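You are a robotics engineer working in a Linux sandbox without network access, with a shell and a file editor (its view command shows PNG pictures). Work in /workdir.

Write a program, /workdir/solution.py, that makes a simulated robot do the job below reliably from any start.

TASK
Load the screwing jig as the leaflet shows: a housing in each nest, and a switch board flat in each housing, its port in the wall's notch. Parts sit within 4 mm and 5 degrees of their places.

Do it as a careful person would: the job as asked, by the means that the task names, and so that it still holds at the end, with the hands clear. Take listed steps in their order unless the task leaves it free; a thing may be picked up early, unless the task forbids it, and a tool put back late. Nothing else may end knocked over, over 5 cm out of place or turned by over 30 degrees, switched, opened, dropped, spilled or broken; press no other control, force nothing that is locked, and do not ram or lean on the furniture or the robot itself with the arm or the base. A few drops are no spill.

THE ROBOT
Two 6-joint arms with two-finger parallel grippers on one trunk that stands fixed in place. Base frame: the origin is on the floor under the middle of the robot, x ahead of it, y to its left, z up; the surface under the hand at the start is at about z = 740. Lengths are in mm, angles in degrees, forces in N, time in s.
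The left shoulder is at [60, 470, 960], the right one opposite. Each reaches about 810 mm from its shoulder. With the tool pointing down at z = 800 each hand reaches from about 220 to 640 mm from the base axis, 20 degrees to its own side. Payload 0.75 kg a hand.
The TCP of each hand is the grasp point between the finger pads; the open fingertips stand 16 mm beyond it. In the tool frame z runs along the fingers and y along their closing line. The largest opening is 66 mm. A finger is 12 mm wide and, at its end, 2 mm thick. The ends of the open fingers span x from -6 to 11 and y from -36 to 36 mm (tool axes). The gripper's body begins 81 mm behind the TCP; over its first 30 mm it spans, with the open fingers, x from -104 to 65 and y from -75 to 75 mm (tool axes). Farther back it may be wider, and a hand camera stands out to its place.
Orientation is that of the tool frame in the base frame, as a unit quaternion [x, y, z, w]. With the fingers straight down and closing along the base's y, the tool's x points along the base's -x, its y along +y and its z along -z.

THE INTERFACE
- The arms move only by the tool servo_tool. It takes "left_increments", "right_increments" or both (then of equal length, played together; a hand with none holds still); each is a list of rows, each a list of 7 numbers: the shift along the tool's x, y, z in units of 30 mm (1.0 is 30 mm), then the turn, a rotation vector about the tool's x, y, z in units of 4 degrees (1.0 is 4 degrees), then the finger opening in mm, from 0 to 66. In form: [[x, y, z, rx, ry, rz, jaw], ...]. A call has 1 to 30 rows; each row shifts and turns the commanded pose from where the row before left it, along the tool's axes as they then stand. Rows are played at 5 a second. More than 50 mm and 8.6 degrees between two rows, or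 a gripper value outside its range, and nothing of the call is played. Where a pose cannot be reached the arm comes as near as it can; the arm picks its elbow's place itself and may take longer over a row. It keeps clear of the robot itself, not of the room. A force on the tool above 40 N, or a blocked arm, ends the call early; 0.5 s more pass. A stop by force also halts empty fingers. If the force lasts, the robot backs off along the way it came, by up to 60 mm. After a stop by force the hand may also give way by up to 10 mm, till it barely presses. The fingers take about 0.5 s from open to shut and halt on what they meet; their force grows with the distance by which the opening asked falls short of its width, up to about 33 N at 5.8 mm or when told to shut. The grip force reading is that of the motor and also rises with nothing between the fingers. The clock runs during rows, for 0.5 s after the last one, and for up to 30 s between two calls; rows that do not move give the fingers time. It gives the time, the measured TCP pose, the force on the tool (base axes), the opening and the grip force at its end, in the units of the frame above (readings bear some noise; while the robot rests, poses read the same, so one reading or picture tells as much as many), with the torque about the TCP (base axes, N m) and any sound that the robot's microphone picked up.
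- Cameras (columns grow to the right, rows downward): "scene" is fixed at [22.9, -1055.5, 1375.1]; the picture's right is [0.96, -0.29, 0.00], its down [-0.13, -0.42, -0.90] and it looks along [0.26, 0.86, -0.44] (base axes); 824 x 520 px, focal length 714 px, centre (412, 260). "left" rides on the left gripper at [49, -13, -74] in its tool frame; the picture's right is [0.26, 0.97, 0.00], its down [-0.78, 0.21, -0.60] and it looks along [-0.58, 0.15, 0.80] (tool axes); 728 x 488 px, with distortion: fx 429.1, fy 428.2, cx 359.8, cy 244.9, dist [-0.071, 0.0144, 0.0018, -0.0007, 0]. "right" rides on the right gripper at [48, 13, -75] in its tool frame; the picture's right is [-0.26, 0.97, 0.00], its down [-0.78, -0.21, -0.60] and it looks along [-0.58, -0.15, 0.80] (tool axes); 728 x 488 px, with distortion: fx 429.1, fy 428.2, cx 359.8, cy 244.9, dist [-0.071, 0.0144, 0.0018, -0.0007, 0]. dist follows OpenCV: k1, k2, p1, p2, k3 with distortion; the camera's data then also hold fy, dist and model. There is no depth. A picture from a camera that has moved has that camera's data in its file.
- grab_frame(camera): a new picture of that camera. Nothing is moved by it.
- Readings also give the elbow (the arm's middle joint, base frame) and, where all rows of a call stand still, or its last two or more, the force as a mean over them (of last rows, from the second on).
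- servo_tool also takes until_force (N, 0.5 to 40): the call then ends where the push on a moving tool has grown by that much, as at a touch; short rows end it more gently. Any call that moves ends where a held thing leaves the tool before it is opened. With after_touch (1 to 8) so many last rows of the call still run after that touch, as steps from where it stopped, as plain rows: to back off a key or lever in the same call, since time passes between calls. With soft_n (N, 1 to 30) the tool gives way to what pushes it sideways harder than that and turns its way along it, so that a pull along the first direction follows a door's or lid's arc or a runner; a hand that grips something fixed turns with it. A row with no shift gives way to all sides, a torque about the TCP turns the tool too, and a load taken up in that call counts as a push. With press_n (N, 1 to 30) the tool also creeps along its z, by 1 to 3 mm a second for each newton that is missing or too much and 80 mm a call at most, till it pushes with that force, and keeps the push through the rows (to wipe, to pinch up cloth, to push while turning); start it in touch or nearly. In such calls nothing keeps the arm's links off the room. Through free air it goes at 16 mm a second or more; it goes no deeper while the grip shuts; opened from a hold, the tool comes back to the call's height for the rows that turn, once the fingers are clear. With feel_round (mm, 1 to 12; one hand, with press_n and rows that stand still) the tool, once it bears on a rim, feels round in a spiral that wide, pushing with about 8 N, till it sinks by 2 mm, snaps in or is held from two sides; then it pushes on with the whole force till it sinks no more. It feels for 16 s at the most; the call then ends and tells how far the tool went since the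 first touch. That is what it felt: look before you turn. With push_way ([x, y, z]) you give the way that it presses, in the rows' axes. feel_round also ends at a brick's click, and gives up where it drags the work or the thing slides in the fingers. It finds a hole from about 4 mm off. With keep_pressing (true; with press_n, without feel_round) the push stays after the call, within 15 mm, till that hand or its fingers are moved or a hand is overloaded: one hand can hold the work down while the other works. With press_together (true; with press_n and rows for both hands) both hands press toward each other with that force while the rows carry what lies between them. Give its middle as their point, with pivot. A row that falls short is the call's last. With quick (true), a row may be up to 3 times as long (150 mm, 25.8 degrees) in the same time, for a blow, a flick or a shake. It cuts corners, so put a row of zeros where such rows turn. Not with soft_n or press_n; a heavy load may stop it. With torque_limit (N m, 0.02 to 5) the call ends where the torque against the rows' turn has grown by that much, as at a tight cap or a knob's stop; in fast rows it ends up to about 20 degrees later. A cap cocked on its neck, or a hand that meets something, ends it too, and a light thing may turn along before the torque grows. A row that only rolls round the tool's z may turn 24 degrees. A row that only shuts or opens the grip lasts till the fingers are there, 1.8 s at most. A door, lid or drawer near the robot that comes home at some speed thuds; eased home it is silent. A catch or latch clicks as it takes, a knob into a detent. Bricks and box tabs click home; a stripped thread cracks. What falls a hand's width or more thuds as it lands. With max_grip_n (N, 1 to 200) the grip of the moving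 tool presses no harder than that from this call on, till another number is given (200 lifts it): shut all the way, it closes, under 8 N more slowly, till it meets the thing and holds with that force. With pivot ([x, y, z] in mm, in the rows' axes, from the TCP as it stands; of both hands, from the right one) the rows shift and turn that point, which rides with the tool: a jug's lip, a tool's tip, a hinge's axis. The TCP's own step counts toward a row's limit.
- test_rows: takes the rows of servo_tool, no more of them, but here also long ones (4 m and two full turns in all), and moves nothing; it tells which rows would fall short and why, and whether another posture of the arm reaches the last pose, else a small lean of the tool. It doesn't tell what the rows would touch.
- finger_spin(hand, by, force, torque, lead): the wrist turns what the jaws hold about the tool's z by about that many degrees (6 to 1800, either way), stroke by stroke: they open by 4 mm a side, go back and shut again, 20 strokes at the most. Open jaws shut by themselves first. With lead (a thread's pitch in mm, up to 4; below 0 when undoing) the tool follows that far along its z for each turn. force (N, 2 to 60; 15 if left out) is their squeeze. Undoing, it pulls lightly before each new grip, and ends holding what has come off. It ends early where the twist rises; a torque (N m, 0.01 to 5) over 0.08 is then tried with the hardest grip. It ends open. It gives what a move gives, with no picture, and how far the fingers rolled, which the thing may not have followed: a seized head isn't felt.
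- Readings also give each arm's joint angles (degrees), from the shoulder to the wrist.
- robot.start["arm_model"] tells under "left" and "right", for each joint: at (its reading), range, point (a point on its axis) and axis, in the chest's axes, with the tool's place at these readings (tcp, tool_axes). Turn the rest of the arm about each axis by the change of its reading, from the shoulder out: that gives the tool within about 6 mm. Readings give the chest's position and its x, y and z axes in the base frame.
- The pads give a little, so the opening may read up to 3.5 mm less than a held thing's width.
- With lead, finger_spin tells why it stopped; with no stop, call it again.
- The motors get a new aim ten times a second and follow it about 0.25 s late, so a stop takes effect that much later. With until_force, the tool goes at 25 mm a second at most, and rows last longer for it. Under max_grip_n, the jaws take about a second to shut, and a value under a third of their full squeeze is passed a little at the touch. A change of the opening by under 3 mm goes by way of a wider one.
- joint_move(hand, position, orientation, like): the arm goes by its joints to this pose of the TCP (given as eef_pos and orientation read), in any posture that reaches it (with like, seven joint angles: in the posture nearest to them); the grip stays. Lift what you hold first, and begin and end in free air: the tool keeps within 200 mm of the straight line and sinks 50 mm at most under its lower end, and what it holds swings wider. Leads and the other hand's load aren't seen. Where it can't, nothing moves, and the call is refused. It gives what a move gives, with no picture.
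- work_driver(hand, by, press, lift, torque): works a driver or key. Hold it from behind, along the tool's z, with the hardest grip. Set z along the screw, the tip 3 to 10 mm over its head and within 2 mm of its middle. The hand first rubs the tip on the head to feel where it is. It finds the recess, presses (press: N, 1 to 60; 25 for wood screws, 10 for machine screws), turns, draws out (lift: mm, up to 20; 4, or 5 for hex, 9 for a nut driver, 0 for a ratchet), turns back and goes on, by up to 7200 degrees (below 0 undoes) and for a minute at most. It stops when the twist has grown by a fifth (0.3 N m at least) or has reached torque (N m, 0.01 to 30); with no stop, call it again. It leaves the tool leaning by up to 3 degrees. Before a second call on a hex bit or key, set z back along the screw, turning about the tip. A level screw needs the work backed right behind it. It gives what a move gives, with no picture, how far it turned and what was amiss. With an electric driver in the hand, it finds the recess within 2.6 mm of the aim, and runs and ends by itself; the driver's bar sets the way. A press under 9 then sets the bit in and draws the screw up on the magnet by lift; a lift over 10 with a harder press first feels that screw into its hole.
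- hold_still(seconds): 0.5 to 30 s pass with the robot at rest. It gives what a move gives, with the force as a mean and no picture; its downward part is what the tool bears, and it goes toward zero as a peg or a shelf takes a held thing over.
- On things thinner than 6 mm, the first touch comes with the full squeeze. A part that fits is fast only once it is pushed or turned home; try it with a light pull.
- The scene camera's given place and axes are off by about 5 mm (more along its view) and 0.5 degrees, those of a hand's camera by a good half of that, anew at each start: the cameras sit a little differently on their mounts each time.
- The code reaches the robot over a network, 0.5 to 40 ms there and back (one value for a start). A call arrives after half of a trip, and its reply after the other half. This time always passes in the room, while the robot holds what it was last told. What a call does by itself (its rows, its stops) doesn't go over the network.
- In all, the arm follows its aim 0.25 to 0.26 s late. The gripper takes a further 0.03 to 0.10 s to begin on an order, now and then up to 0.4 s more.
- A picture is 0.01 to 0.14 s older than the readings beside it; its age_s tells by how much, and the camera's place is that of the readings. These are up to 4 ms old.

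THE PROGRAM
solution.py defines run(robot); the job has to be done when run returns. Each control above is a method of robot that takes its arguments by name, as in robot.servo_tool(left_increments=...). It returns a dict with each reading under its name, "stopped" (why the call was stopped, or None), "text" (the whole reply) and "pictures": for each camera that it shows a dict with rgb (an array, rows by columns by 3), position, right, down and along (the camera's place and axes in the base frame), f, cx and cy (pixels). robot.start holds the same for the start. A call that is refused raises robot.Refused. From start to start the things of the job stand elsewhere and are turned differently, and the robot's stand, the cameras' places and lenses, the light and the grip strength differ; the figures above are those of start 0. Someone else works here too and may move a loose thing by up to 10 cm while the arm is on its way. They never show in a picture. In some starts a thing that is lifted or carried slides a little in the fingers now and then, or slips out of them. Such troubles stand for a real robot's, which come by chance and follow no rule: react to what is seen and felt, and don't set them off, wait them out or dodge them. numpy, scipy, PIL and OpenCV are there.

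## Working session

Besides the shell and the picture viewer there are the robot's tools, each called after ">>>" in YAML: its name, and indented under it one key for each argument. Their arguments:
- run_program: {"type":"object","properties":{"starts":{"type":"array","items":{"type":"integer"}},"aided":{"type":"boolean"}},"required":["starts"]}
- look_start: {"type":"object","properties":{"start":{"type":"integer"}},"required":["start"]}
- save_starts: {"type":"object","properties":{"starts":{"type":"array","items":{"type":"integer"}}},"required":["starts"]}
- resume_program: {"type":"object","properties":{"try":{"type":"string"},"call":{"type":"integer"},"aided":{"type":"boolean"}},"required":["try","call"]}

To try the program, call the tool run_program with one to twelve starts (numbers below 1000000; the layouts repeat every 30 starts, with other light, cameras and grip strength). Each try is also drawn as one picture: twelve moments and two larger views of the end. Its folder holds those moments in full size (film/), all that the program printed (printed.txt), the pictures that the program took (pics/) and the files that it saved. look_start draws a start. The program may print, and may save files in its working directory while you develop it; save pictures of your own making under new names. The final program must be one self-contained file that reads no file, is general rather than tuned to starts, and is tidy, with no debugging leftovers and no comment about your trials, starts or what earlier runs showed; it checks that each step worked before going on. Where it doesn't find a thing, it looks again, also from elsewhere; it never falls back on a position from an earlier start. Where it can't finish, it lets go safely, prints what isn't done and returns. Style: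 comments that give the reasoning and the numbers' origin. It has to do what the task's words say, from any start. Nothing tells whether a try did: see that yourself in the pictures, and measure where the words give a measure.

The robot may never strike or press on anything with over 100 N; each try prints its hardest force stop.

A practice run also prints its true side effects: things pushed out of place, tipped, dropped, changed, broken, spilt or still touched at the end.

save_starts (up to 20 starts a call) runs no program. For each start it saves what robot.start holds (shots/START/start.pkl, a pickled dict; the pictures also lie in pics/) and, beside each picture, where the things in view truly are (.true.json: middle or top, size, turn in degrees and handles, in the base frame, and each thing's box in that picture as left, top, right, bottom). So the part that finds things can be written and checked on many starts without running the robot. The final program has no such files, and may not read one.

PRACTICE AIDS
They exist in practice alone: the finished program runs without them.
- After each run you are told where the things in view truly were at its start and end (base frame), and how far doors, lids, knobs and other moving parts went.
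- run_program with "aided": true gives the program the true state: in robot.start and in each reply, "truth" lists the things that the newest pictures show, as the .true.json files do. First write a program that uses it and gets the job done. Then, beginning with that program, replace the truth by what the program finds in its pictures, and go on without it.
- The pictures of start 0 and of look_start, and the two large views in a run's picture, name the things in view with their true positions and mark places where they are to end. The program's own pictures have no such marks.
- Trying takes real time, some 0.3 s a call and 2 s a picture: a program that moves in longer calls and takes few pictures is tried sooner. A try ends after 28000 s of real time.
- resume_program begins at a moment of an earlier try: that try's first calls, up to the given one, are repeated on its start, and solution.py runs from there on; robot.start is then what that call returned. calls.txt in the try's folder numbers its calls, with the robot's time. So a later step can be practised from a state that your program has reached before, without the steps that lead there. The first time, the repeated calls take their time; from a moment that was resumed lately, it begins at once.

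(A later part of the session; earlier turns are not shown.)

View /workdir/runs/019_start5/film.png

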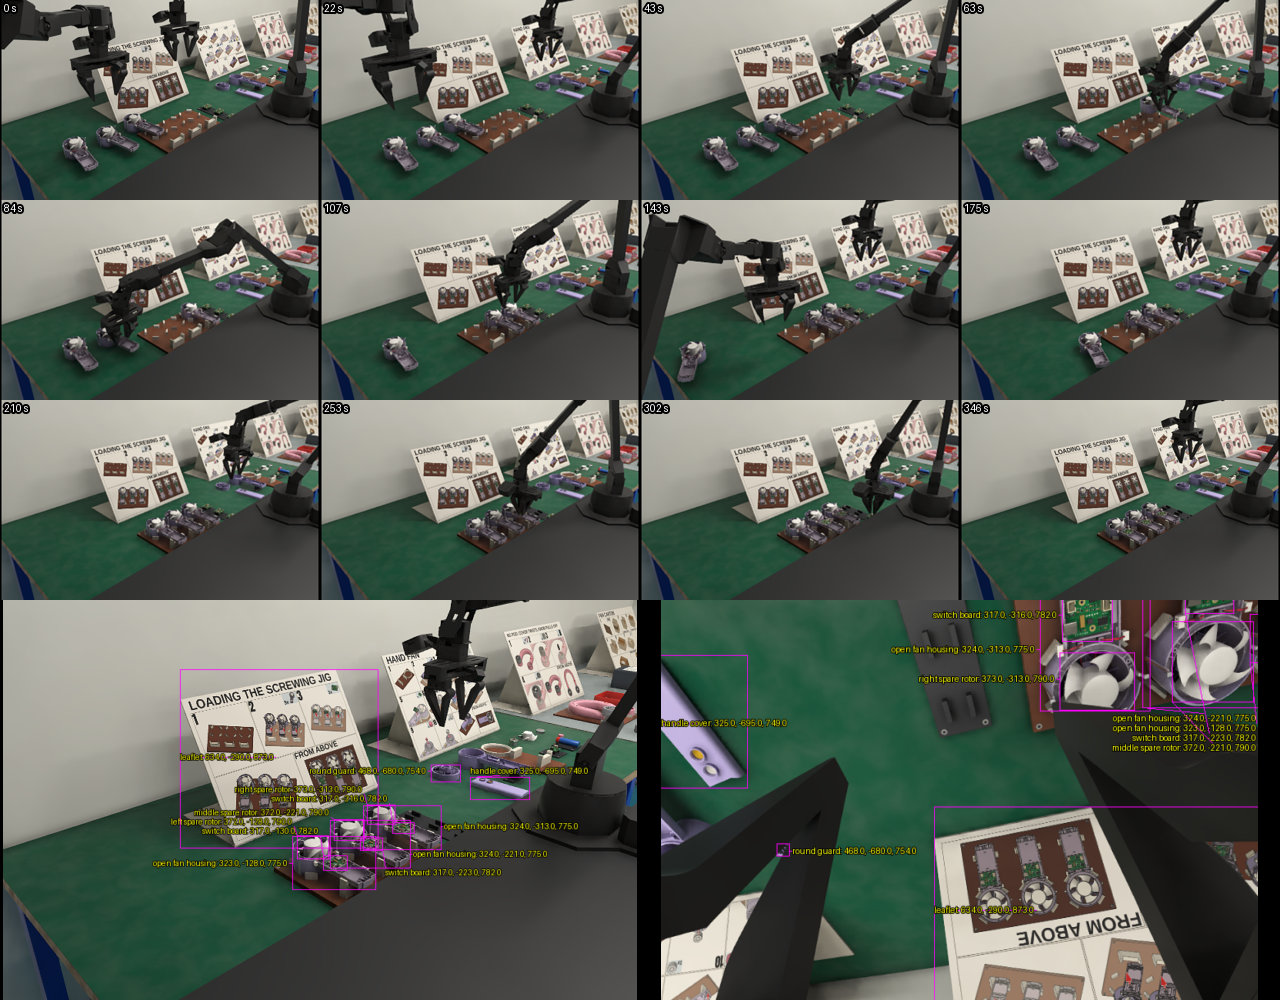

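```bash
cd /workdir; wc src/*.py; ls runs | tail -5; cat dev/build.sh
```

```text
  412  2918 21444 src/a_vision.py
  218  1340 10664 src/b_arm.py
  611  3919 31653 src/c_job.py
 1241  8177 63761 total
015_start2
016_start2
017_start2
018_start5
019_start5
#!/bin/sh
# build.sh final | dev [experiment file]
cd /workdir
if [ "$1" = final ]; then cat src/*.py > solution.py; else cat src/*.py dev/debug.py $2 > solution.py; fi
python3 -c "exec(open('solution.py').read())"
```

```bash
cd /workdir; cat src/a_vision.py
```

```text
"""Load the screwing jig: a fan housing into each nest, then a switch board into each housing.

The arm's readings are several millimetres and degrees off, and a board has half a millimetre of room. So every
approach is measured by the hand's own camera: edge models of the parts are fitted to its pictures, and the
readings only serve to make the short moves that those measurements ask for.

Units are mm, degrees, N and s. Poses are 4 x 4 matrices, in the base frame unless said otherwise.
"""
import itertools
from dataclasses import dataclass

import cv2
import numpy as np
from numpy.linalg import inv, norm
from scipy.spatial import ConvexHull
from scipy.spatial.transform import Rotation

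TABLE = 740.0  # height of the work surface, from the robot's description


# ---------------------------------------------------------------------------------------------------- geometry

def pose(x=0.0, y=0.0, z=0.0, yaw=0.0, pitch=0.0, roll=0.0):
    T = np.eye(4)
    T[:3, :3] = Rotation.from_euler("ZYX", [yaw, pitch, roll], degrees=True).as_matrix()
    T[:3, 3] = x, y, z
    return T


def twist(v):
    """The pose for a shift and a rotation vector, given as six numbers."""
    T = np.eye(4)
    T[:3, :3] = Rotation.from_rotvec(v[3:], degrees=True).as_matrix()
    T[:3, 3] = v[:3]
    return T


def untwist(T):
    return np.r_[T[:3, 3], Rotation.from_matrix(T[:3, :3]).as_rotvec(degrees=True)]


def apply(T, points):
    """The points as moved by a pose, or by each of a stack of poses."""
    shift = T[:3, 3] if T.ndim == 2 else T[..., None, :3, 3]
    return np.asarray(points, float) @ np.swapaxes(T[..., :3, :3], -1, -2) + shift


def wrap(angle):
    return (angle + 180) % 360 - 180


def heading(T):
    """The turn about the vertical, taken from the y axis, which stays level when a tool is pitched."""
    return np.degrees(np.arctan2(-T[..., 0, 1], T[..., 1, 1]))


def tilt(T):
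    return np.degrees(np.arccos(np.clip(T[2, 2], -1, 1)))


def apart(A, B):
    """The distance between two poses, seen from above."""
    return norm(A[:2, 3] - B[:2, 3])


def box(x0, x1, y0, y1, z0, z1):
    return np.array(list(itertools.product((x0, x1), (y0, y1), (z0, z1))), float)


def ring(x, y, z, radius, count, arc=None):
    a = np.radians(np.linspace(*arc, count) if arc else np.arange(count) * 360 / count)
    return np.c_[x + radius * np.cos(a), y + radius * np.sin(a), np.full(count, float(z))]


# ------------------------------------------------------------------------------------------------- edge models

class Model:
    """A part as convex solids, whose silhouettes show in a picture, and as lines drawn on it.

    Each has a tone: weights for red, green and blue under which it is brighter than what lies around it. Only
    differences across an edge are used, so the colour and strength of the light hardly matter.
    """

    def __init__(self, spacing, grain):
        self.spacing = spacing  # between the points sampled along its edges
        self.grain = grain      # the cell size when it is searched for
        self.solids, self.bulks, self.edges, self.outlines = [], [], [], {}

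    def bulk(self, corners):
        """Room that the hands have to keep out of, though it may be seen through."""
        self.bulks.append((corners, np.unique(ConvexHull(corners).equations.round(5), axis=0)))

    def solid(self, corners, tone, shows=True):
        hull = ConvexHull(corners)
        for i, triangle in enumerate(hull.simplices if shows else ()):
            for corner, j in enumerate(hull.neighbors[i]):
                n1, n2 = hull.equations[i, :3], hull.equations[j, :3]
                if j > i and n1 @ n2 < 0.9999:
                    a, b = corners[np.delete(triangle, corner)]
                    self.edges.append((a, b, n1, n2, corners.mean(0), tone, 0.0, len(self.solids)))
        self.bulk(corners)
        self.solids.append((self.bulks[-1][1], tone))

    def line(self, points, tone, width=0.0, closed=True, facing=(0, 0, 1)):
        """A step in tone, brighter to the left of its course; or, with a width, a bright ridge."""
        points, facing = np.asarray(points, float), np.asarray(facing, float)
        for a, b in zip(points, np.roll(points, -1, 0) if closed else points[1:]):
            self.edges.append((a, b, facing, facing, a + np.cross(facing, b - a), tone, width, -1))

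    def finish(self):
        a, b, *traits = (np.array(column) for column in zip(*self.edges))
        length = norm(b - a, axis=1)
        count = np.maximum(1, np.round(length / self.spacing)).astype(int)
        edge = np.repeat(np.arange(len(a)), count)
        share = np.concatenate([(np.arange(n) + 0.5) / n for n in count])[:, None]
        self.points = a[edge] + share * (b - a)[edge]
        self.along = ((b - a) / length[:, None])[edge]
        self.n1, self.n2, inner, self.tone, self.width, self.owner = (trait[edge] for trait in traits)
        inward = inner - self.points
        inward -= self.along * (inward * self.along).sum(1)[:, None]
        self.inward = inward / norm(inward, axis=1)[:, None]
        return self

    def crossings(self, eye, points):
        """For each solid, the share of the way from the eye to each point at which the sight line enters it."""
        for planes, tone in self.solids:
            height = planes[:, :3] @ eye + planes[:, 3] - 0.1
            rate = (points - eye) @ planes[:, :3].T
            share = -height / np.where(np.abs(rate) < 1e-9, 1e-9, rate)
            enter = np.where(rate < 0, share, 0).max(1)
            leave = np.where(rate >= 0, share, np.inf).min(1)
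            yield np.where(enter < leave, enter, np.inf), tone

    def visible(self, eye):
        """The points that show as an edge: not hidden, and not standing before a solid of their own tone."""
        sight = eye - self.points
        far = norm(sight, axis=1)
        c1, c2 = (self.n1 * sight).sum(1) / far, (self.n2 * sight).sum(1) / far
        index = np.flatnonzero(np.where(self.owner < 0, c1 > 0.2, c1 * c2 < 0))
        owner, keep = self.owner[index], np.ones(len(index), bool)
        for k, (enter, tone) in enumerate(self.crossings(eye, self.points[index])):
            hidden = enter < 1 - 0.8 / far[index]
            merged = np.isfinite(enter) & (owner >= 0) & (self.tone[index] == tone).all(1)
            keep &= ~(hidden | merged) | (owner == k)
        return index[keep]

    def outline(self, eye):
        """About a hundred visible step edges, each with the level direction that leads to its brighter side.

        Directions of view are rounded to 12 degrees, so that the result can be kept for later searches.
        """
        key = tuple(np.round(np.degrees([np.arctan2(eye[1], eye[0]), np.arctan2(eye[2], norm(eye[:2]))]) / 12))
        if key not in self.outlines:
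            sight = pose(yaw=12 * key[0], pitch=-12 * key[1])[:3, 0]
            index = self.visible(sight * 100 * self.grain)
            index = index[self.width[index] == 0]
            index = index[np.linspace(0, len(index) - 1, min(len(index), 110)).astype(int)]
            along, inward = ((v[index] - np.outer(v[index, 2], sight / sight[2]))[:, :2]
                             for v in (self.along, self.inward))
            across = np.c_[-along[:, 1], along[:, 0]] / (norm(along, axis=1)[:, None] + 1e-9)
            self.outlines[key] = index, across * np.sign((across * inward).sum(1))[:, None]
        return self.outlines[key]


LILAC, CREAM, BROWN = (0, -0.7, 1), (0, 0.5, 0.5), (1, -1, 0)
LIGHT, DARK, BLACK = (0.33, 0.34, 0.33), (-0.33, -0.34, -0.33), (0, -1, 0)
GREEN, METAL, BEIGE, AMBER, CHIP = (-0.7, 1, -0.3), (1, 0, 0), (1, 0, -0.3), (1, 0, -1), (0.5, -0.7, 0.2)

# The parts' measures below were taken photogrammetrically, from close hand-camera pictures all round each part.


def housing_model():
    """Origin in the middle of the drum's foot; the open handle runs along -x, with the notch in its -y wall."""
    m = Model(spacing=2.0, grain=4.0)
    half, top, end = 20.64, 38.0, -125.3
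    m.solid(np.r_[ring(0, 0, top, 34.0, 48), ring(0, 0, 5.6, 32.8, 48), ring(0, 0, 0, 29.6, 48)], LILAC)
    m.solid(np.r_[ring(0, 0, 45.8, 34.0, 25, (-90, 90)), ring(0, 0, 36, 33.95, 25, (-90, 90))], LILAC)
    m.solid(box(end, -25, -17, 17, 27.2, 29), LILAC, shows=False)  # the handle's floor, and its walls
    for side, x0, x1, z in ((1, end, -26, top), (-1, end, -52.42, top), (-1, -52.42, -42.91, 34.35),
                            (-1, -42.91, -26, top)):
        section = (half - 1.4, z), (half, z), (half, 33.7), (19.5, 29.5), (17.3, 26.8)
        m.solid(np.array([(x, side * y, h) for x in (x0, x1) for y, h in section]), LILAC)
    m.solid(box(end, end + 1.4, -half, half, 32.5, top), LILAC)
    m.solid(box(-127.84, end + 1, -11.15, 11.15, 34, 37.87), LILAC)
    m.solid(box(-37.56, -31.29, 22.36, 26.46, 33.59, 39.67), CREAM)  # the two plugs
    m.solid(box(-38.44, -30.41, -26.38, -22.26, 33.36, 39.67), CREAM)
    m.solid(np.r_[ring(0, 0, 51.94, 14.25, 24), ring(0, 0, top, 14.25, 24)], LIGHT, shows=False)  # the rotor's hub
    m.line(ring(0, 0, 51.94, 14.25, 32), LIGHT)
    m.bulk(np.r_[ring(0, 0, 50, 28, 12), ring(0, 0, top, 28, 12)])  # its blades
    for radius, z in ((33.26, top), (28.38, 38.58)):  # the drum's double rim
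        m.line(ring(0, 0, z, radius, 24, (105, 255)), LIGHT, width=1.1, closed=False)
    for x in (-38.42, -68.34):  # the ribs before and behind the board's bay
        m.line([(x, -14, 36.17), (x, 13.5, 36.17)], LIGHT, width=1.2, closed=False)
    for x in (-74.21, -109.15):  # the batteries' cradles
        course = zip((-17, -11, -5, 0, 5, 11, 17), (33.1, 30.1, 30.7, 32.9, 30.7, 30.1, 33.1))
        m.line([(x, y, z) for y, z in course], LIGHT, width=1.0, closed=False)
    for x, y in ((-43.62, 1.46), (-62.98, -5.35)):  # the screw bosses
        m.line(ring(x, y, 33.17, 2.66, 10), LIGHT)
        m.line(ring(x, y, 33.17, 0.82, 8), DARK)
    return m.finish()


NESTS = [pose(46.0, y, 0) for y in (-90, 0, 90)]  # a housing's pose on the jig, from right to left
PLATE = 10.0                                      # the jig's thickness


def jig_model():
    """Origin in the middle of the plate's top; a nest is four posts round the drum and a saddle for the handle."""
    m = Model(spacing=3.0, grain=5.0)
    m.solid(box(-92.68, 92.68, -138.61, 138.61, -9.6, 0), BROWN)
    post = [(r, s, z) for s in (-10, 10)
            for r, z in ((33.88, 0), (39.75, 0), (39.75, 13), (36.86, 13), (33.88, 9.17))]
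    ear = np.array([(x, y, z) for x in (-107.62, -93.87)
                    for y, z in ((21.3, 21.3), (27.41, 21.3), (27.41, 33.47), (24.47, 33.47), (21.3, 29.36))])
    for nest in NESTS:
        for yaw in (45, 135, 225, 315):
            m.solid(apply(nest @ pose(yaw=yaw), post), CREAM)
        for part in (box(-107.62, -93.87, -27.41, 27.41, 0, 22.27), ear, ear * (1, -1, 1)):
            m.solid(apply(nest, part), CREAM)
    for x, y in itertools.product((-87.06, 87.06), (-133.05, 133.05)):  # the screws
        m.line(ring(x, y, 0.3, 3.22, 8), CREAM)
    return m.finish()


def board_model():
    """Origin in the middle of the board's top; the port is at its -y edge, as it is to lie in the housing."""
    m = Model(spacing=1.0, grain=1.2)
    m.solid(box(-13.75, 13.75, -15.7, 15.7, -0.55, 0), GREEN)
    m.solid(box(-10.63, -1.16, 9.32, 15.0, 0, 5.03), BEIGE)  # the wide socket
    m.solid(box(-13.04, -5.53, -15.65, -10.01, 0, 5.03), BEIGE)  # the narrow one
    m.solid(np.r_[box(1.92, 10.02, -18.49, -10.37, 2.11, 2.36), box(4.03, 7.91, -18.49, -10.37, 0, 4.47)], METAL)
    m.solid(box(-1.29, 7.15, -6.52, -3.51, 0, 2.06), AMBER)
    for chip in ((3.71, 8.97, 6.86, 13.56, 0, 1.22), (2.62, 6.06, -0.91, 2.7, 0, 1.87),
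                 (-12.13, -8.34, 0.99, 6.74, 0, 1.11)):
        m.solid(box(*chip), CHIP)
    for x, y in ((9.76, 2.9), (-9.78, -3.99)):  # the gilded screw holes
        m.line(ring(x, y, 0.02, 2.4, 14), METAL)
        m.line(ring(x, y, 0.02, 1.13, 8), DARK)
    return m.finish()


def leaflet_model():
    """Origin in the middle of its lower edge: an A3 card that leans back by 27 degrees, told by its dark prints."""
    m = Model(spacing=8.0, grain=8.0)
    card = pose(pitch=27)
    m.solid(apply(card, box(0, 2, -210, 210, 0, 297)), CREAM)
    for corners in (((-23, 12), (-23, 116), (-176, 116), (-176, 12)), ((185, 50), (153, 118), (14, 84), (47, 13)),
                    ((193, 192), (168, 238), (74, 209), (97, 162))):
        m.line(apply(card, [(0, y, z) for y, z in corners[::-1]]), BLACK, facing=-card[:3, 0])
    m.solid(box(110, 193, -150, 150, 0, 150), CREAM, shows=False)  # its prop
    return m.finish()


def finger_section(z, opening, side):
    """The corners of a finger at height z of the tool frame. It tapers evenly to its tip at z = 16."""
    back = (16 - z) / 40
    return np.array([(x, side * (opening / 2 + y), z) for x in (-1.3 - 13.8 * back, 8.7 + 8.1 * back)
                     for y in (3.7 * back, 1.8 + 17.0 * back)])


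def finger_model(opening):
    m = Model(spacing=1.5, grain=2.5)
    for side in (-1, 1):
        m.solid(np.r_[finger_section(16, opening, side), finger_section(-14, opening, side)], BLACK)
    m.edges = [edge for edge in m.edges if max(edge[0][2], edge[1][2]) > 0]  # the cut at the back isn't real
    return m.finish()


HOUSING, JIG, BOARD, LEAFLET = housing_model(), jig_model(), board_model(), leaflet_model()


# ------------------------------------------------------------------------------------------------------ seeing

def sample(image, uv):
    uv = np.clip(uv, -50, 2000).astype(np.float32)
    return cv2.remap(image, uv[..., 0], uv[..., 1], cv2.INTER_LINEAR, borderValue=(np.nan,) * 3)


class Fit:
    """A model's pose in a picture, with the number of its edge points in view and the share that agree."""

    def __init__(self, T, count=0, share=0.0, spread=None):
        self.pose, self.count, self.share, self.spread = T, count, share, spread


class Shot:
    """A picture together with the pose of its camera."""

    def __init__(self, picture, camera):
        self.image = cv2.GaussianBlur(picture["rgb"].astype(np.float32), (0, 0), 0.7)
        self.focal = np.array([picture["f"], picture.get("fy", picture["f"])])
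        self.centre = np.array([picture["cx"], picture["cy"]])
        self.lens = picture.get("dist", np.zeros(5))
        self.camera = camera

    def project(self, points):
        local = (points - self.camera[:3, 3]) @ self.camera[:3, :3]
        depth = np.maximum(local[..., 2], 5.0)
        x, y = local[..., 0] / depth, local[..., 1] / depth
        k1, k2, p1, p2, k3 = self.lens
        r2 = np.minimum(x * x + y * y, 2.0)
        k = 1 + r2 * (k1 + r2 * (k2 + r2 * k3))
        u = x * k + 2 * p1 * x * y + p2 * (r2 + 2 * x * x)
        v = y * k + 2 * p2 * x * y + p1 * (r2 + 2 * y * y)
        return np.stack([u, v], -1) * self.focal + self.centre

    def shows(self, points):
        return np.isfinite(sample(self.image, self.project(np.asarray(points, float))[None])[0, :, 0])

    def hide(self, points):
        """Blank out the convex thing with these corners, so that its edges aren't taken for a part's."""
        mask = np.zeros(self.image.shape[:2], np.uint8)
        cv2.fillConvexPoly(mask, cv2.convexHull(self.project(points).astype(np.int32)), 1)
        self.image[cv2.dilate(mask, np.ones((7, 7))) > 0] = np.nan

    def edges(self, model, T, reach, others):
        """Seek the model's visible edges, up to reach pixels to either side of where T puts them.

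        Gives their points on the model and in the picture, and the direction, distance and strength of each find.
        """
        eye = self.camera[:3, 3]
        index = model.visible(apply(inv(T), eye))
        points = apply(T, model.points[index])
        clear = self.shows(points)
        for other, where in others:
            for enter, _ in other.crossings(apply(inv(where), eye), apply(inv(where), points)):
                clear &= enter > 0.995
        index, points = index[clear], points[clear]
        if len(index) < 12:
            return None
        uv = self.project(points)
        along, inward = (10 * (self.project(points + 0.1 * v[index] @ T[:3, :3].T) - uv)
                         for v in (model.along, model.inward))
        normal = np.c_[-along[:, 1], along[:, 0]] / norm(along, axis=1)[:, None]
        scale = (inward * normal).sum(1)
        normal *= np.sign(scale)[:, None]

        steps = np.arange(-reach - 0.5, reach + 0.6, 0.5)
        width = model.width[index]
        gap = np.where(width > 0, np.clip(0.5 * width * np.abs(scale) + 1, 1.5, 6), 1.0)
        inner, middle, outer = (
            (sample(self.image, uv[:, None] + (steps + side * gap[:, None])[..., None] * normal[:, None])
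             * model.tone[index][:, None]).sum(2) for side in (1, 0, -1))
        ridge = middle - (inner + outer) / 2 - np.abs(inner - outer) / 4
        contrast = np.nan_to_num(np.where(width[:, None] > 0, ridge, inner - outer))
        core = contrast[:, 1:-1]
        peak = (core >= contrast[:, :-2]) & (core > contrast[:, 2:]) & (core > 4)  # 4 is above the grain
        merit = peak * np.sqrt(np.abs(core)) * np.exp(-(steps[1:-1] / reach) ** 2)
        best = merit.argmax(1) + 1
        low, top, high = (contrast[np.arange(len(index)), best + k] for k in (-1, 0, 1))
        offset = steps[best] + 0.25 * np.clip((high - low) / np.maximum(2 * top - low - high, 1e-3), -1, 1)
        return model.points[index], uv, normal, offset, np.clip(top / 20, 0, 1) * (merit.max(1) > 0)

    def track(self, model, start, doubt=(15, 15, 15, 5, 5, 8), others=()):
        """Fit the model from a guess that may be off by doubt (shifts and turns in the model's own axes).

        The search narrows from the model's grain to two pixels; finds that disagree with the rest lose weight.
        Others are models, each with its pose, that may stand in the way.
        """
        far = norm(start[:3, 3] - self.camera[:3, 3])
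        first = np.clip(2 * model.grain * self.focal[0] / far, 4, 20)
        prior = np.diag(4 / np.square(doubt, dtype=float))
        T = start
        for reach in np.round(np.r_[first, np.geomspace(first, 2, 5), 2]):
            found = self.edges(model, T, reach, others)
            if found is None:
                return Fit(start)
            points, uv, normal, offset, strength = found
            J = np.stack([100 * ((self.project(apply(T @ twist(0.01 * e), points)) - uv) * normal).sum(1)
                          for e in np.eye(6)], 1)
            gone, step = untwist(inv(start) @ T), np.zeros(6)
            for scale in np.geomspace(reach, max(0.5, reach / 6), 6):
                weighted = J.T * strength / (1 + ((offset - J @ step) / scale) ** 2) ** 2
                step = np.linalg.solve(weighted @ J + prior, weighted @ offset - prior @ gone)
            T = T @ twist(step)
        within = max(1, 0.4 * self.focal[0] / far)  # a pixel, or from close by the 0.4 mm that the models are good for
        agree = (np.abs(offset - J @ step) < within) & (strength > 0.3)
        return Fit(T, len(points), agree.mean(), np.sqrt(np.diag(inv(weighted @ J + prior))))

    def scan(self, model, centre, radius, yaws, count):
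        """The most likely poses of a part that stands level, at the height of centre and within radius of it.

        The picture is redrawn as seen from above, once for each height on the part. Then a pose's score is
        a sum of shifted copies of these layers: the contrast across each edge point, capped so that a few strong
        edges don't outweigh many fitting ones.
        """
        cell, eye = model.grain, self.camera[:3, 3]
        plain = np.where(np.isnan(self.image), np.nanmedian(self.image[::8, ::8], axis=(0, 1)), self.image)
        soft = cv2.GaussianBlur(plain, (0, 0), 0.4 * cell * self.focal[0] / norm(centre - eye))
        n, margin = int(radius / cell), int(norm(model.points[:, :2], axis=1).max() / cell) + 3
        ticks = np.arange(-n - margin, n + margin + 1) * cell
        grid = centre + np.stack(np.meshgrid(ticks, ticks, [0], indexing="ij"), -1)[:, :, 0]
        kinds, kind = np.unique(np.c_[np.round(model.points[:, 2] / cell), model.tone], axis=0, return_inverse=True)
        views = {level: sample(soft, self.project(grid + (0, 0, level * cell))) for level in set(kinds[:, 0])}
        layers = np.array([views[level] @ tone for level, *tone in kinds], np.float32)
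        shifted = np.lib.stride_tricks.sliding_window_view(layers, (2 * n + 1,) * 2, axis=(1, 2))
        scores = []
        for yaw in yaws:
            turn = pose(yaw=yaw)[:3, :3]
            index, across = model.outline((eye - centre) @ turn)
            inner, outer = (np.round((model.points[index, :2] / cell + side * across) @ turn[:2, :2].T).astype(int)
                            + margin for side in (1.1, -1.1))
            contrast = shifted[(kind[index], *inner.T)] - shifted[(kind[index], *outer.T)]
            scores.append(np.nansum(np.clip(contrast, -12, 18), axis=0) / len(index))
        best, turn = np.max(scores, 0), np.argmax(scores, 0)
        i, j = np.indices(best.shape)
        for _ in range(count):
            a, b = np.unravel_index(best.argmax(), best.shape)
            if best[a, b] < 2.5:
                return
            yield pose(*(centre + ((a - n) * cell, (b - n) * cell, 0)), yaws[turn[a, b]])
            best[np.hypot(i - a, j - b) < 6] = 0
```

```bash
cd /workdir; cat src/b_arm.py
```

```text
# -------------------------------------------------------------------------------------------------------- arms

class Setback(Exception):
    """A step didn't work; the job goes on from a new look."""


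STRETCH = 590.0  # of the 606 from shoulder to wrist; the rest is left for corrections
TIP = np.array([3.7, 0.0, 16.0])  # the middle between the fingertips, in the tool frame


def hand_pose(x, y, z, yaw=0.0, lean=0.0):
    """The tool's pose with its fingertips at a point: camera looking along yaw, wrist leaning back by lean."""
    return pose(x, y, z, yaw, 180 - lean) @ pose(*-TIP)


def raised(T, by):
    return pose(z=by) @ T


class Arm:
    """One arm. Its pose is the reading, corrected by the tilt and height error that its camera last showed."""

    def __init__(self, robot, side):
        self.robot, self.side = robot, side
        model = robot.start["arm_model"][side]
        shoulder, elbow, wrist = np.array(model["point"])[[1, 3, 5]]
        self.shoulder = shoulder + robot.start["chest position"]
        self.upper, self.fore, self.hand = norm(np.diff([shoulder, elbow, wrist, model["tcp"]], axis=0), axis=1)
        self.askew, self.sunk = np.eye(3), 0.0
        self.note(robot.start)
        self.jaw = self.opening
        self.aim = self.read.copy()  # the commanded pose, in whose axes the rows of the next call are given
        if tilt(self.aim) > 176:     # a hand that all but points down has only sagged from there
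            self.aim[:3, :3] = hand_pose(0, 0, 0, 90 * np.round(heading(self.aim) / 90))[:3, :3]
        self.slack = np.zeros(3)     # where the command of each big joint stands within its play, from -1 to 1
        picture = robot.start["pictures"][side]
        camera = pose(*picture["position"])
        camera[:3, :3] = Rotation.from_matrix(np.c_[picture["right"], picture["down"], picture["along"]]).as_matrix()
        self.mount = self.given_mount = inv(self.read) @ camera
        self.mount_share = 0.0
        self.calibrate(picture)

    def note(self, reply):
        self.read = pose(*reply[self.side + "_eef_pos"])
        self.read[:3, :3] = Rotation.from_quat(reply[self.side + "_orientation"]).as_matrix()
        self.opening = reply[self.side + "_gripper_width"]
        self.borne = reply[self.side + "_force"][2]  # friction alone reads as up to 8 N

    @property
    def pose(self):
        T = raised(self.read, -self.sunk)
        T[:3, :3] = self.askew @ T[:3, :3]
        return T

    def reading_for(self, T):
        T = raised(T, self.sunk)
        T[..., :3, :3] = self.askew.T @ T[..., :3, :3]
        return T

    def level(self, T, height):
        """Correct the pose by a thing seen at T that is known to stand level at this height.

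        Gives the change, to be applied to whatever else was seen in that picture.
        """
        before = self.pose
        turn = Rotation.align_vectors([(0, 0, 1)], [T[:3, 2]])[0].as_matrix()
        self.askew = turn @ self.askew
        self.sunk += (before[:3, 3] + turn @ (T[:3, 3] - before[:3, 3]))[2] - height
        return self.pose @ inv(before)

    # --- camera

    def calibrate(self, picture):
        """The camera sits a few millimetres off its given place; the fingers in its picture show where.

        A finger's bevel runs beside its outline and fits fairly well too, so several distances are tried.
        """
        shot, fingers = Shot(picture, self.given_mount), finger_model(self.opening)
        for shift in (-9, -4.5, 0, 4.5, 9):
            fit = Fit(pose(*self.given_mount[:3, 2] * shift))
            for _ in range(2):
                fit = shot.track(fingers, fit.pose, doubt=(3, 3, 4, 0.2, 0.2, 0.2))
            if fit.share > self.mount_share:
                self.mount, self.mount_share = inv(fit.pose) @ self.given_mount, fit.share

    def shoot(self):
        picture = self.robot.grab_frame(camera=self.side)["pictures"][self.side]
        if self.mount_share < 0.9 and self.opening > 64:
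            self.calibrate(picture)
        tool = self.pose
        shot = Shot(picture, tool @ self.mount)
        for side in (-1, 1):
            shot.hide(apply(tool, np.vstack([finger_section(z, self.opening, side) for z in range(16, -65, -8)])))
        return shot

    # --- reach

    def wrist(self, T):
        """The wrist's centre as seen from the shoulder, for a reading or a stack of them."""
        return T[..., :3, 3] - self.hand * T[..., :3, 2] - self.shoulder

    def bearings(self, T):
        """The waist's angle, and the hand's turn against it (the last joint, which ends at 175 degrees)."""
        wrist = self.wrist(T)
        waist = np.degrees(np.arctan2(wrist[..., 1], wrist[..., 0]))
        return waist, wrap(heading(T) - waist)

    def strain(self, T):
        """A cost for working at these poses: zero in mid-range, infinite out of reach."""
        T = self.reading_for(T)
        stretch = norm(self.wrist(T), axis=-1)
        able = (stretch < STRETCH) & (stretch > 150) & (np.abs(self.bearings(T)[1]) < 165)
        return np.where(able, np.maximum(stretch - STRETCH + 35, 0) / 8, np.inf)

    def within_reach(self, T):
        """The reading, drawn level toward the shoulder where the arm would be fully stretched."""
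        wrist = self.wrist(T)
        most = np.sqrt((STRETCH + 8) ** 2 - wrist[2] ** 2)
        return pose(*wrist[:2] * min(0, most / norm(wrist[:2]) - 1)) @ T

    def between(self, A, B, step=25.0, turn=6.0):
        """Poses on the straight way from A to B, turning the way round that the last joint allows."""
        swing = np.sum(self.bearings(B)) - np.sum(self.bearings(A))
        rest = Rotation.from_matrix(A[:3, :3].T @ (pose(yaw=-swing) @ B)[:3, :3]).as_rotvec(degrees=True)
        count = int(max(norm(B[:3, 3] - A[:3, 3]) / step, (abs(swing) + norm(rest)) / turn)) + 1
        share = np.arange(1, count + 1)[:, None] / count
        way = np.tile(np.eye(4), (count, 1, 1))
        way[:, :3, :3] = (Rotation.from_rotvec(share * (0, 0, swing), degrees=True) * Rotation.from_matrix(A[:3, :3])
                          * Rotation.from_rotvec(share * rest, degrees=True)).as_matrix()
        way[:, :3, 3] = A[:3, 3] + share * (B[:3, 3] - A[:3, 3])
        return way

    # --- motion

    def big_joints(self, T):
        """The angles of waist, shoulder and elbow at a reading; the last two count upward."""
        x, y, z = wrist = self.wrist(T)
        far, a, b = norm(wrist), self.upper, self.fore
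        above, below = np.arccos(np.clip([(a * a + far * far - b * b) / (2 * a * far),
                                          (b * b + far * far - a * a) / (2 * b * far)], -1, 1))
        return np.degrees([np.arctan2(y, x), np.arcsin(z / far) + above, -above - below])

    def command_for(self, T, slack):
        """The command that holds the tool at a reading, given where each big joint stands within its play.

        The shoulder sags in step with the reach, and friction lets each joint's command run ahead before the joint
        follows. The angles were read off by moving the arm to and fro at short, middle and long reach.
        """
        reach = norm(self.wrist(T)[:2])
        lag = slack * (0.25, 0.2 + 0.0011 * reach, 0.3) + (0, 0.0026 * reach, 0)
        angles = self.big_joints(T)
        real, told = (pose(*self.shoulder, waist, -shoulder) @ pose(self.upper, pitch=-elbow)
                      for waist, shoulder, elbow in (angles, angles + lag))
        return told @ inv(real) @ T

    def play(self, aims, **options):
        """Command these poses, one a row. A call that is stopped is a setback."""
        for first in range(0, len(aims), 30):
            way = [self.aim, *aims[first:first + 30]]
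            rows = [[*(untwist(inv(a) @ b) / (30, 30, 30, 4, 4, 4)).tolist(), float(self.jaw)]
                    for a, b in zip(way, way[1:])]
            reply = self.robot.servo_tool(**{self.side + "_increments": rows}, **options)
            self.note(reply)
            self.aim = way[-1].copy()
            if reply["stopped"]:
                self.aim, self.slack = self.read.copy(), np.array([0, -1.0, 0])
                raise Setback(f"the {self.side} arm was stopped ({reply['stopped']})")

    def move(self, *goals, step=25.0, turn=6.0, **options):
        """Go through these poses in straight lines, from where the tool is, allowing for sag and play.

        A joint that has less than 0.15 degrees to go gets only a part of its play taken up, so that the noise of the
        readings doesn't jerk it about.
        """
        way = [self.read]
        for goal in goals:
            way += map(self.within_reach, self.between(way[-1], self.within_reach(self.reading_for(goal)), step, turn))
        now = self.command_for(self.read, self.slack)
        self.aim[:3, 3] = now[:3, 3]
        commands = []
        for A, B in zip(way, way[1:]):
            slack = np.clip(self.slack + (self.big_joints(B) - self.big_joints(A)) * 2 / 0.15, -1, 1)
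            if np.abs(slack - self.slack).max() > 0.5:
                commands.append(self.command_for(A, slack))
            commands.append(self.command_for(B, slack))
            self.slack = slack
        commands = np.array(commands)
        commands[:, :3, :3] = self.aim[:3, :3] @ now[:3, :3].T @ commands[:, :3, :3]  # the wrist's own sag stays
        self.play(commands, **options)

    def settle(self, goal, level=1.2, upright=2.5, tries=5):
        """Correct until the tool is that near the goal, level and upright; gives whether it got there.

        The joints move in jerks of a millimetre or two, so it may take a few goes. A force from below, or
        corrections that keep adding up in one direction, mean that something is in the way.
        """
        added = np.zeros(3)
        for _ in range(tries):
            self.move(goal, step=8, turn=3)
            lack = goal[:3, 3] - self.pose[:3, 3]
            if norm(lack[:2]) < level and abs(lack[2]) < upright and norm(untwist(inv(goal) @ self.pose)[3:]) < 1.2:
                return True
            added += lack
            if self.borne > 11 or norm(added) > 9:
                break
        return False

    def sway(self, shifts):
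        """Swing the fingertips through these small level shifts by the wrist alone, which leaves their height be."""
        centre = self.wrist(self.aim) + self.shoulder
        turns = np.degrees(np.cross(self.aim[:3, 2], shifts) / (self.hand + TIP[2]))
        self.play([pose(*centre) @ twist(np.r_[0, 0, 0, turn]) @ pose(*-centre) @ self.aim for turn in turns])

    def grip(self, opening, **options):
        self.jaw = opening
        self.play([self.aim] * 2, **options)
```

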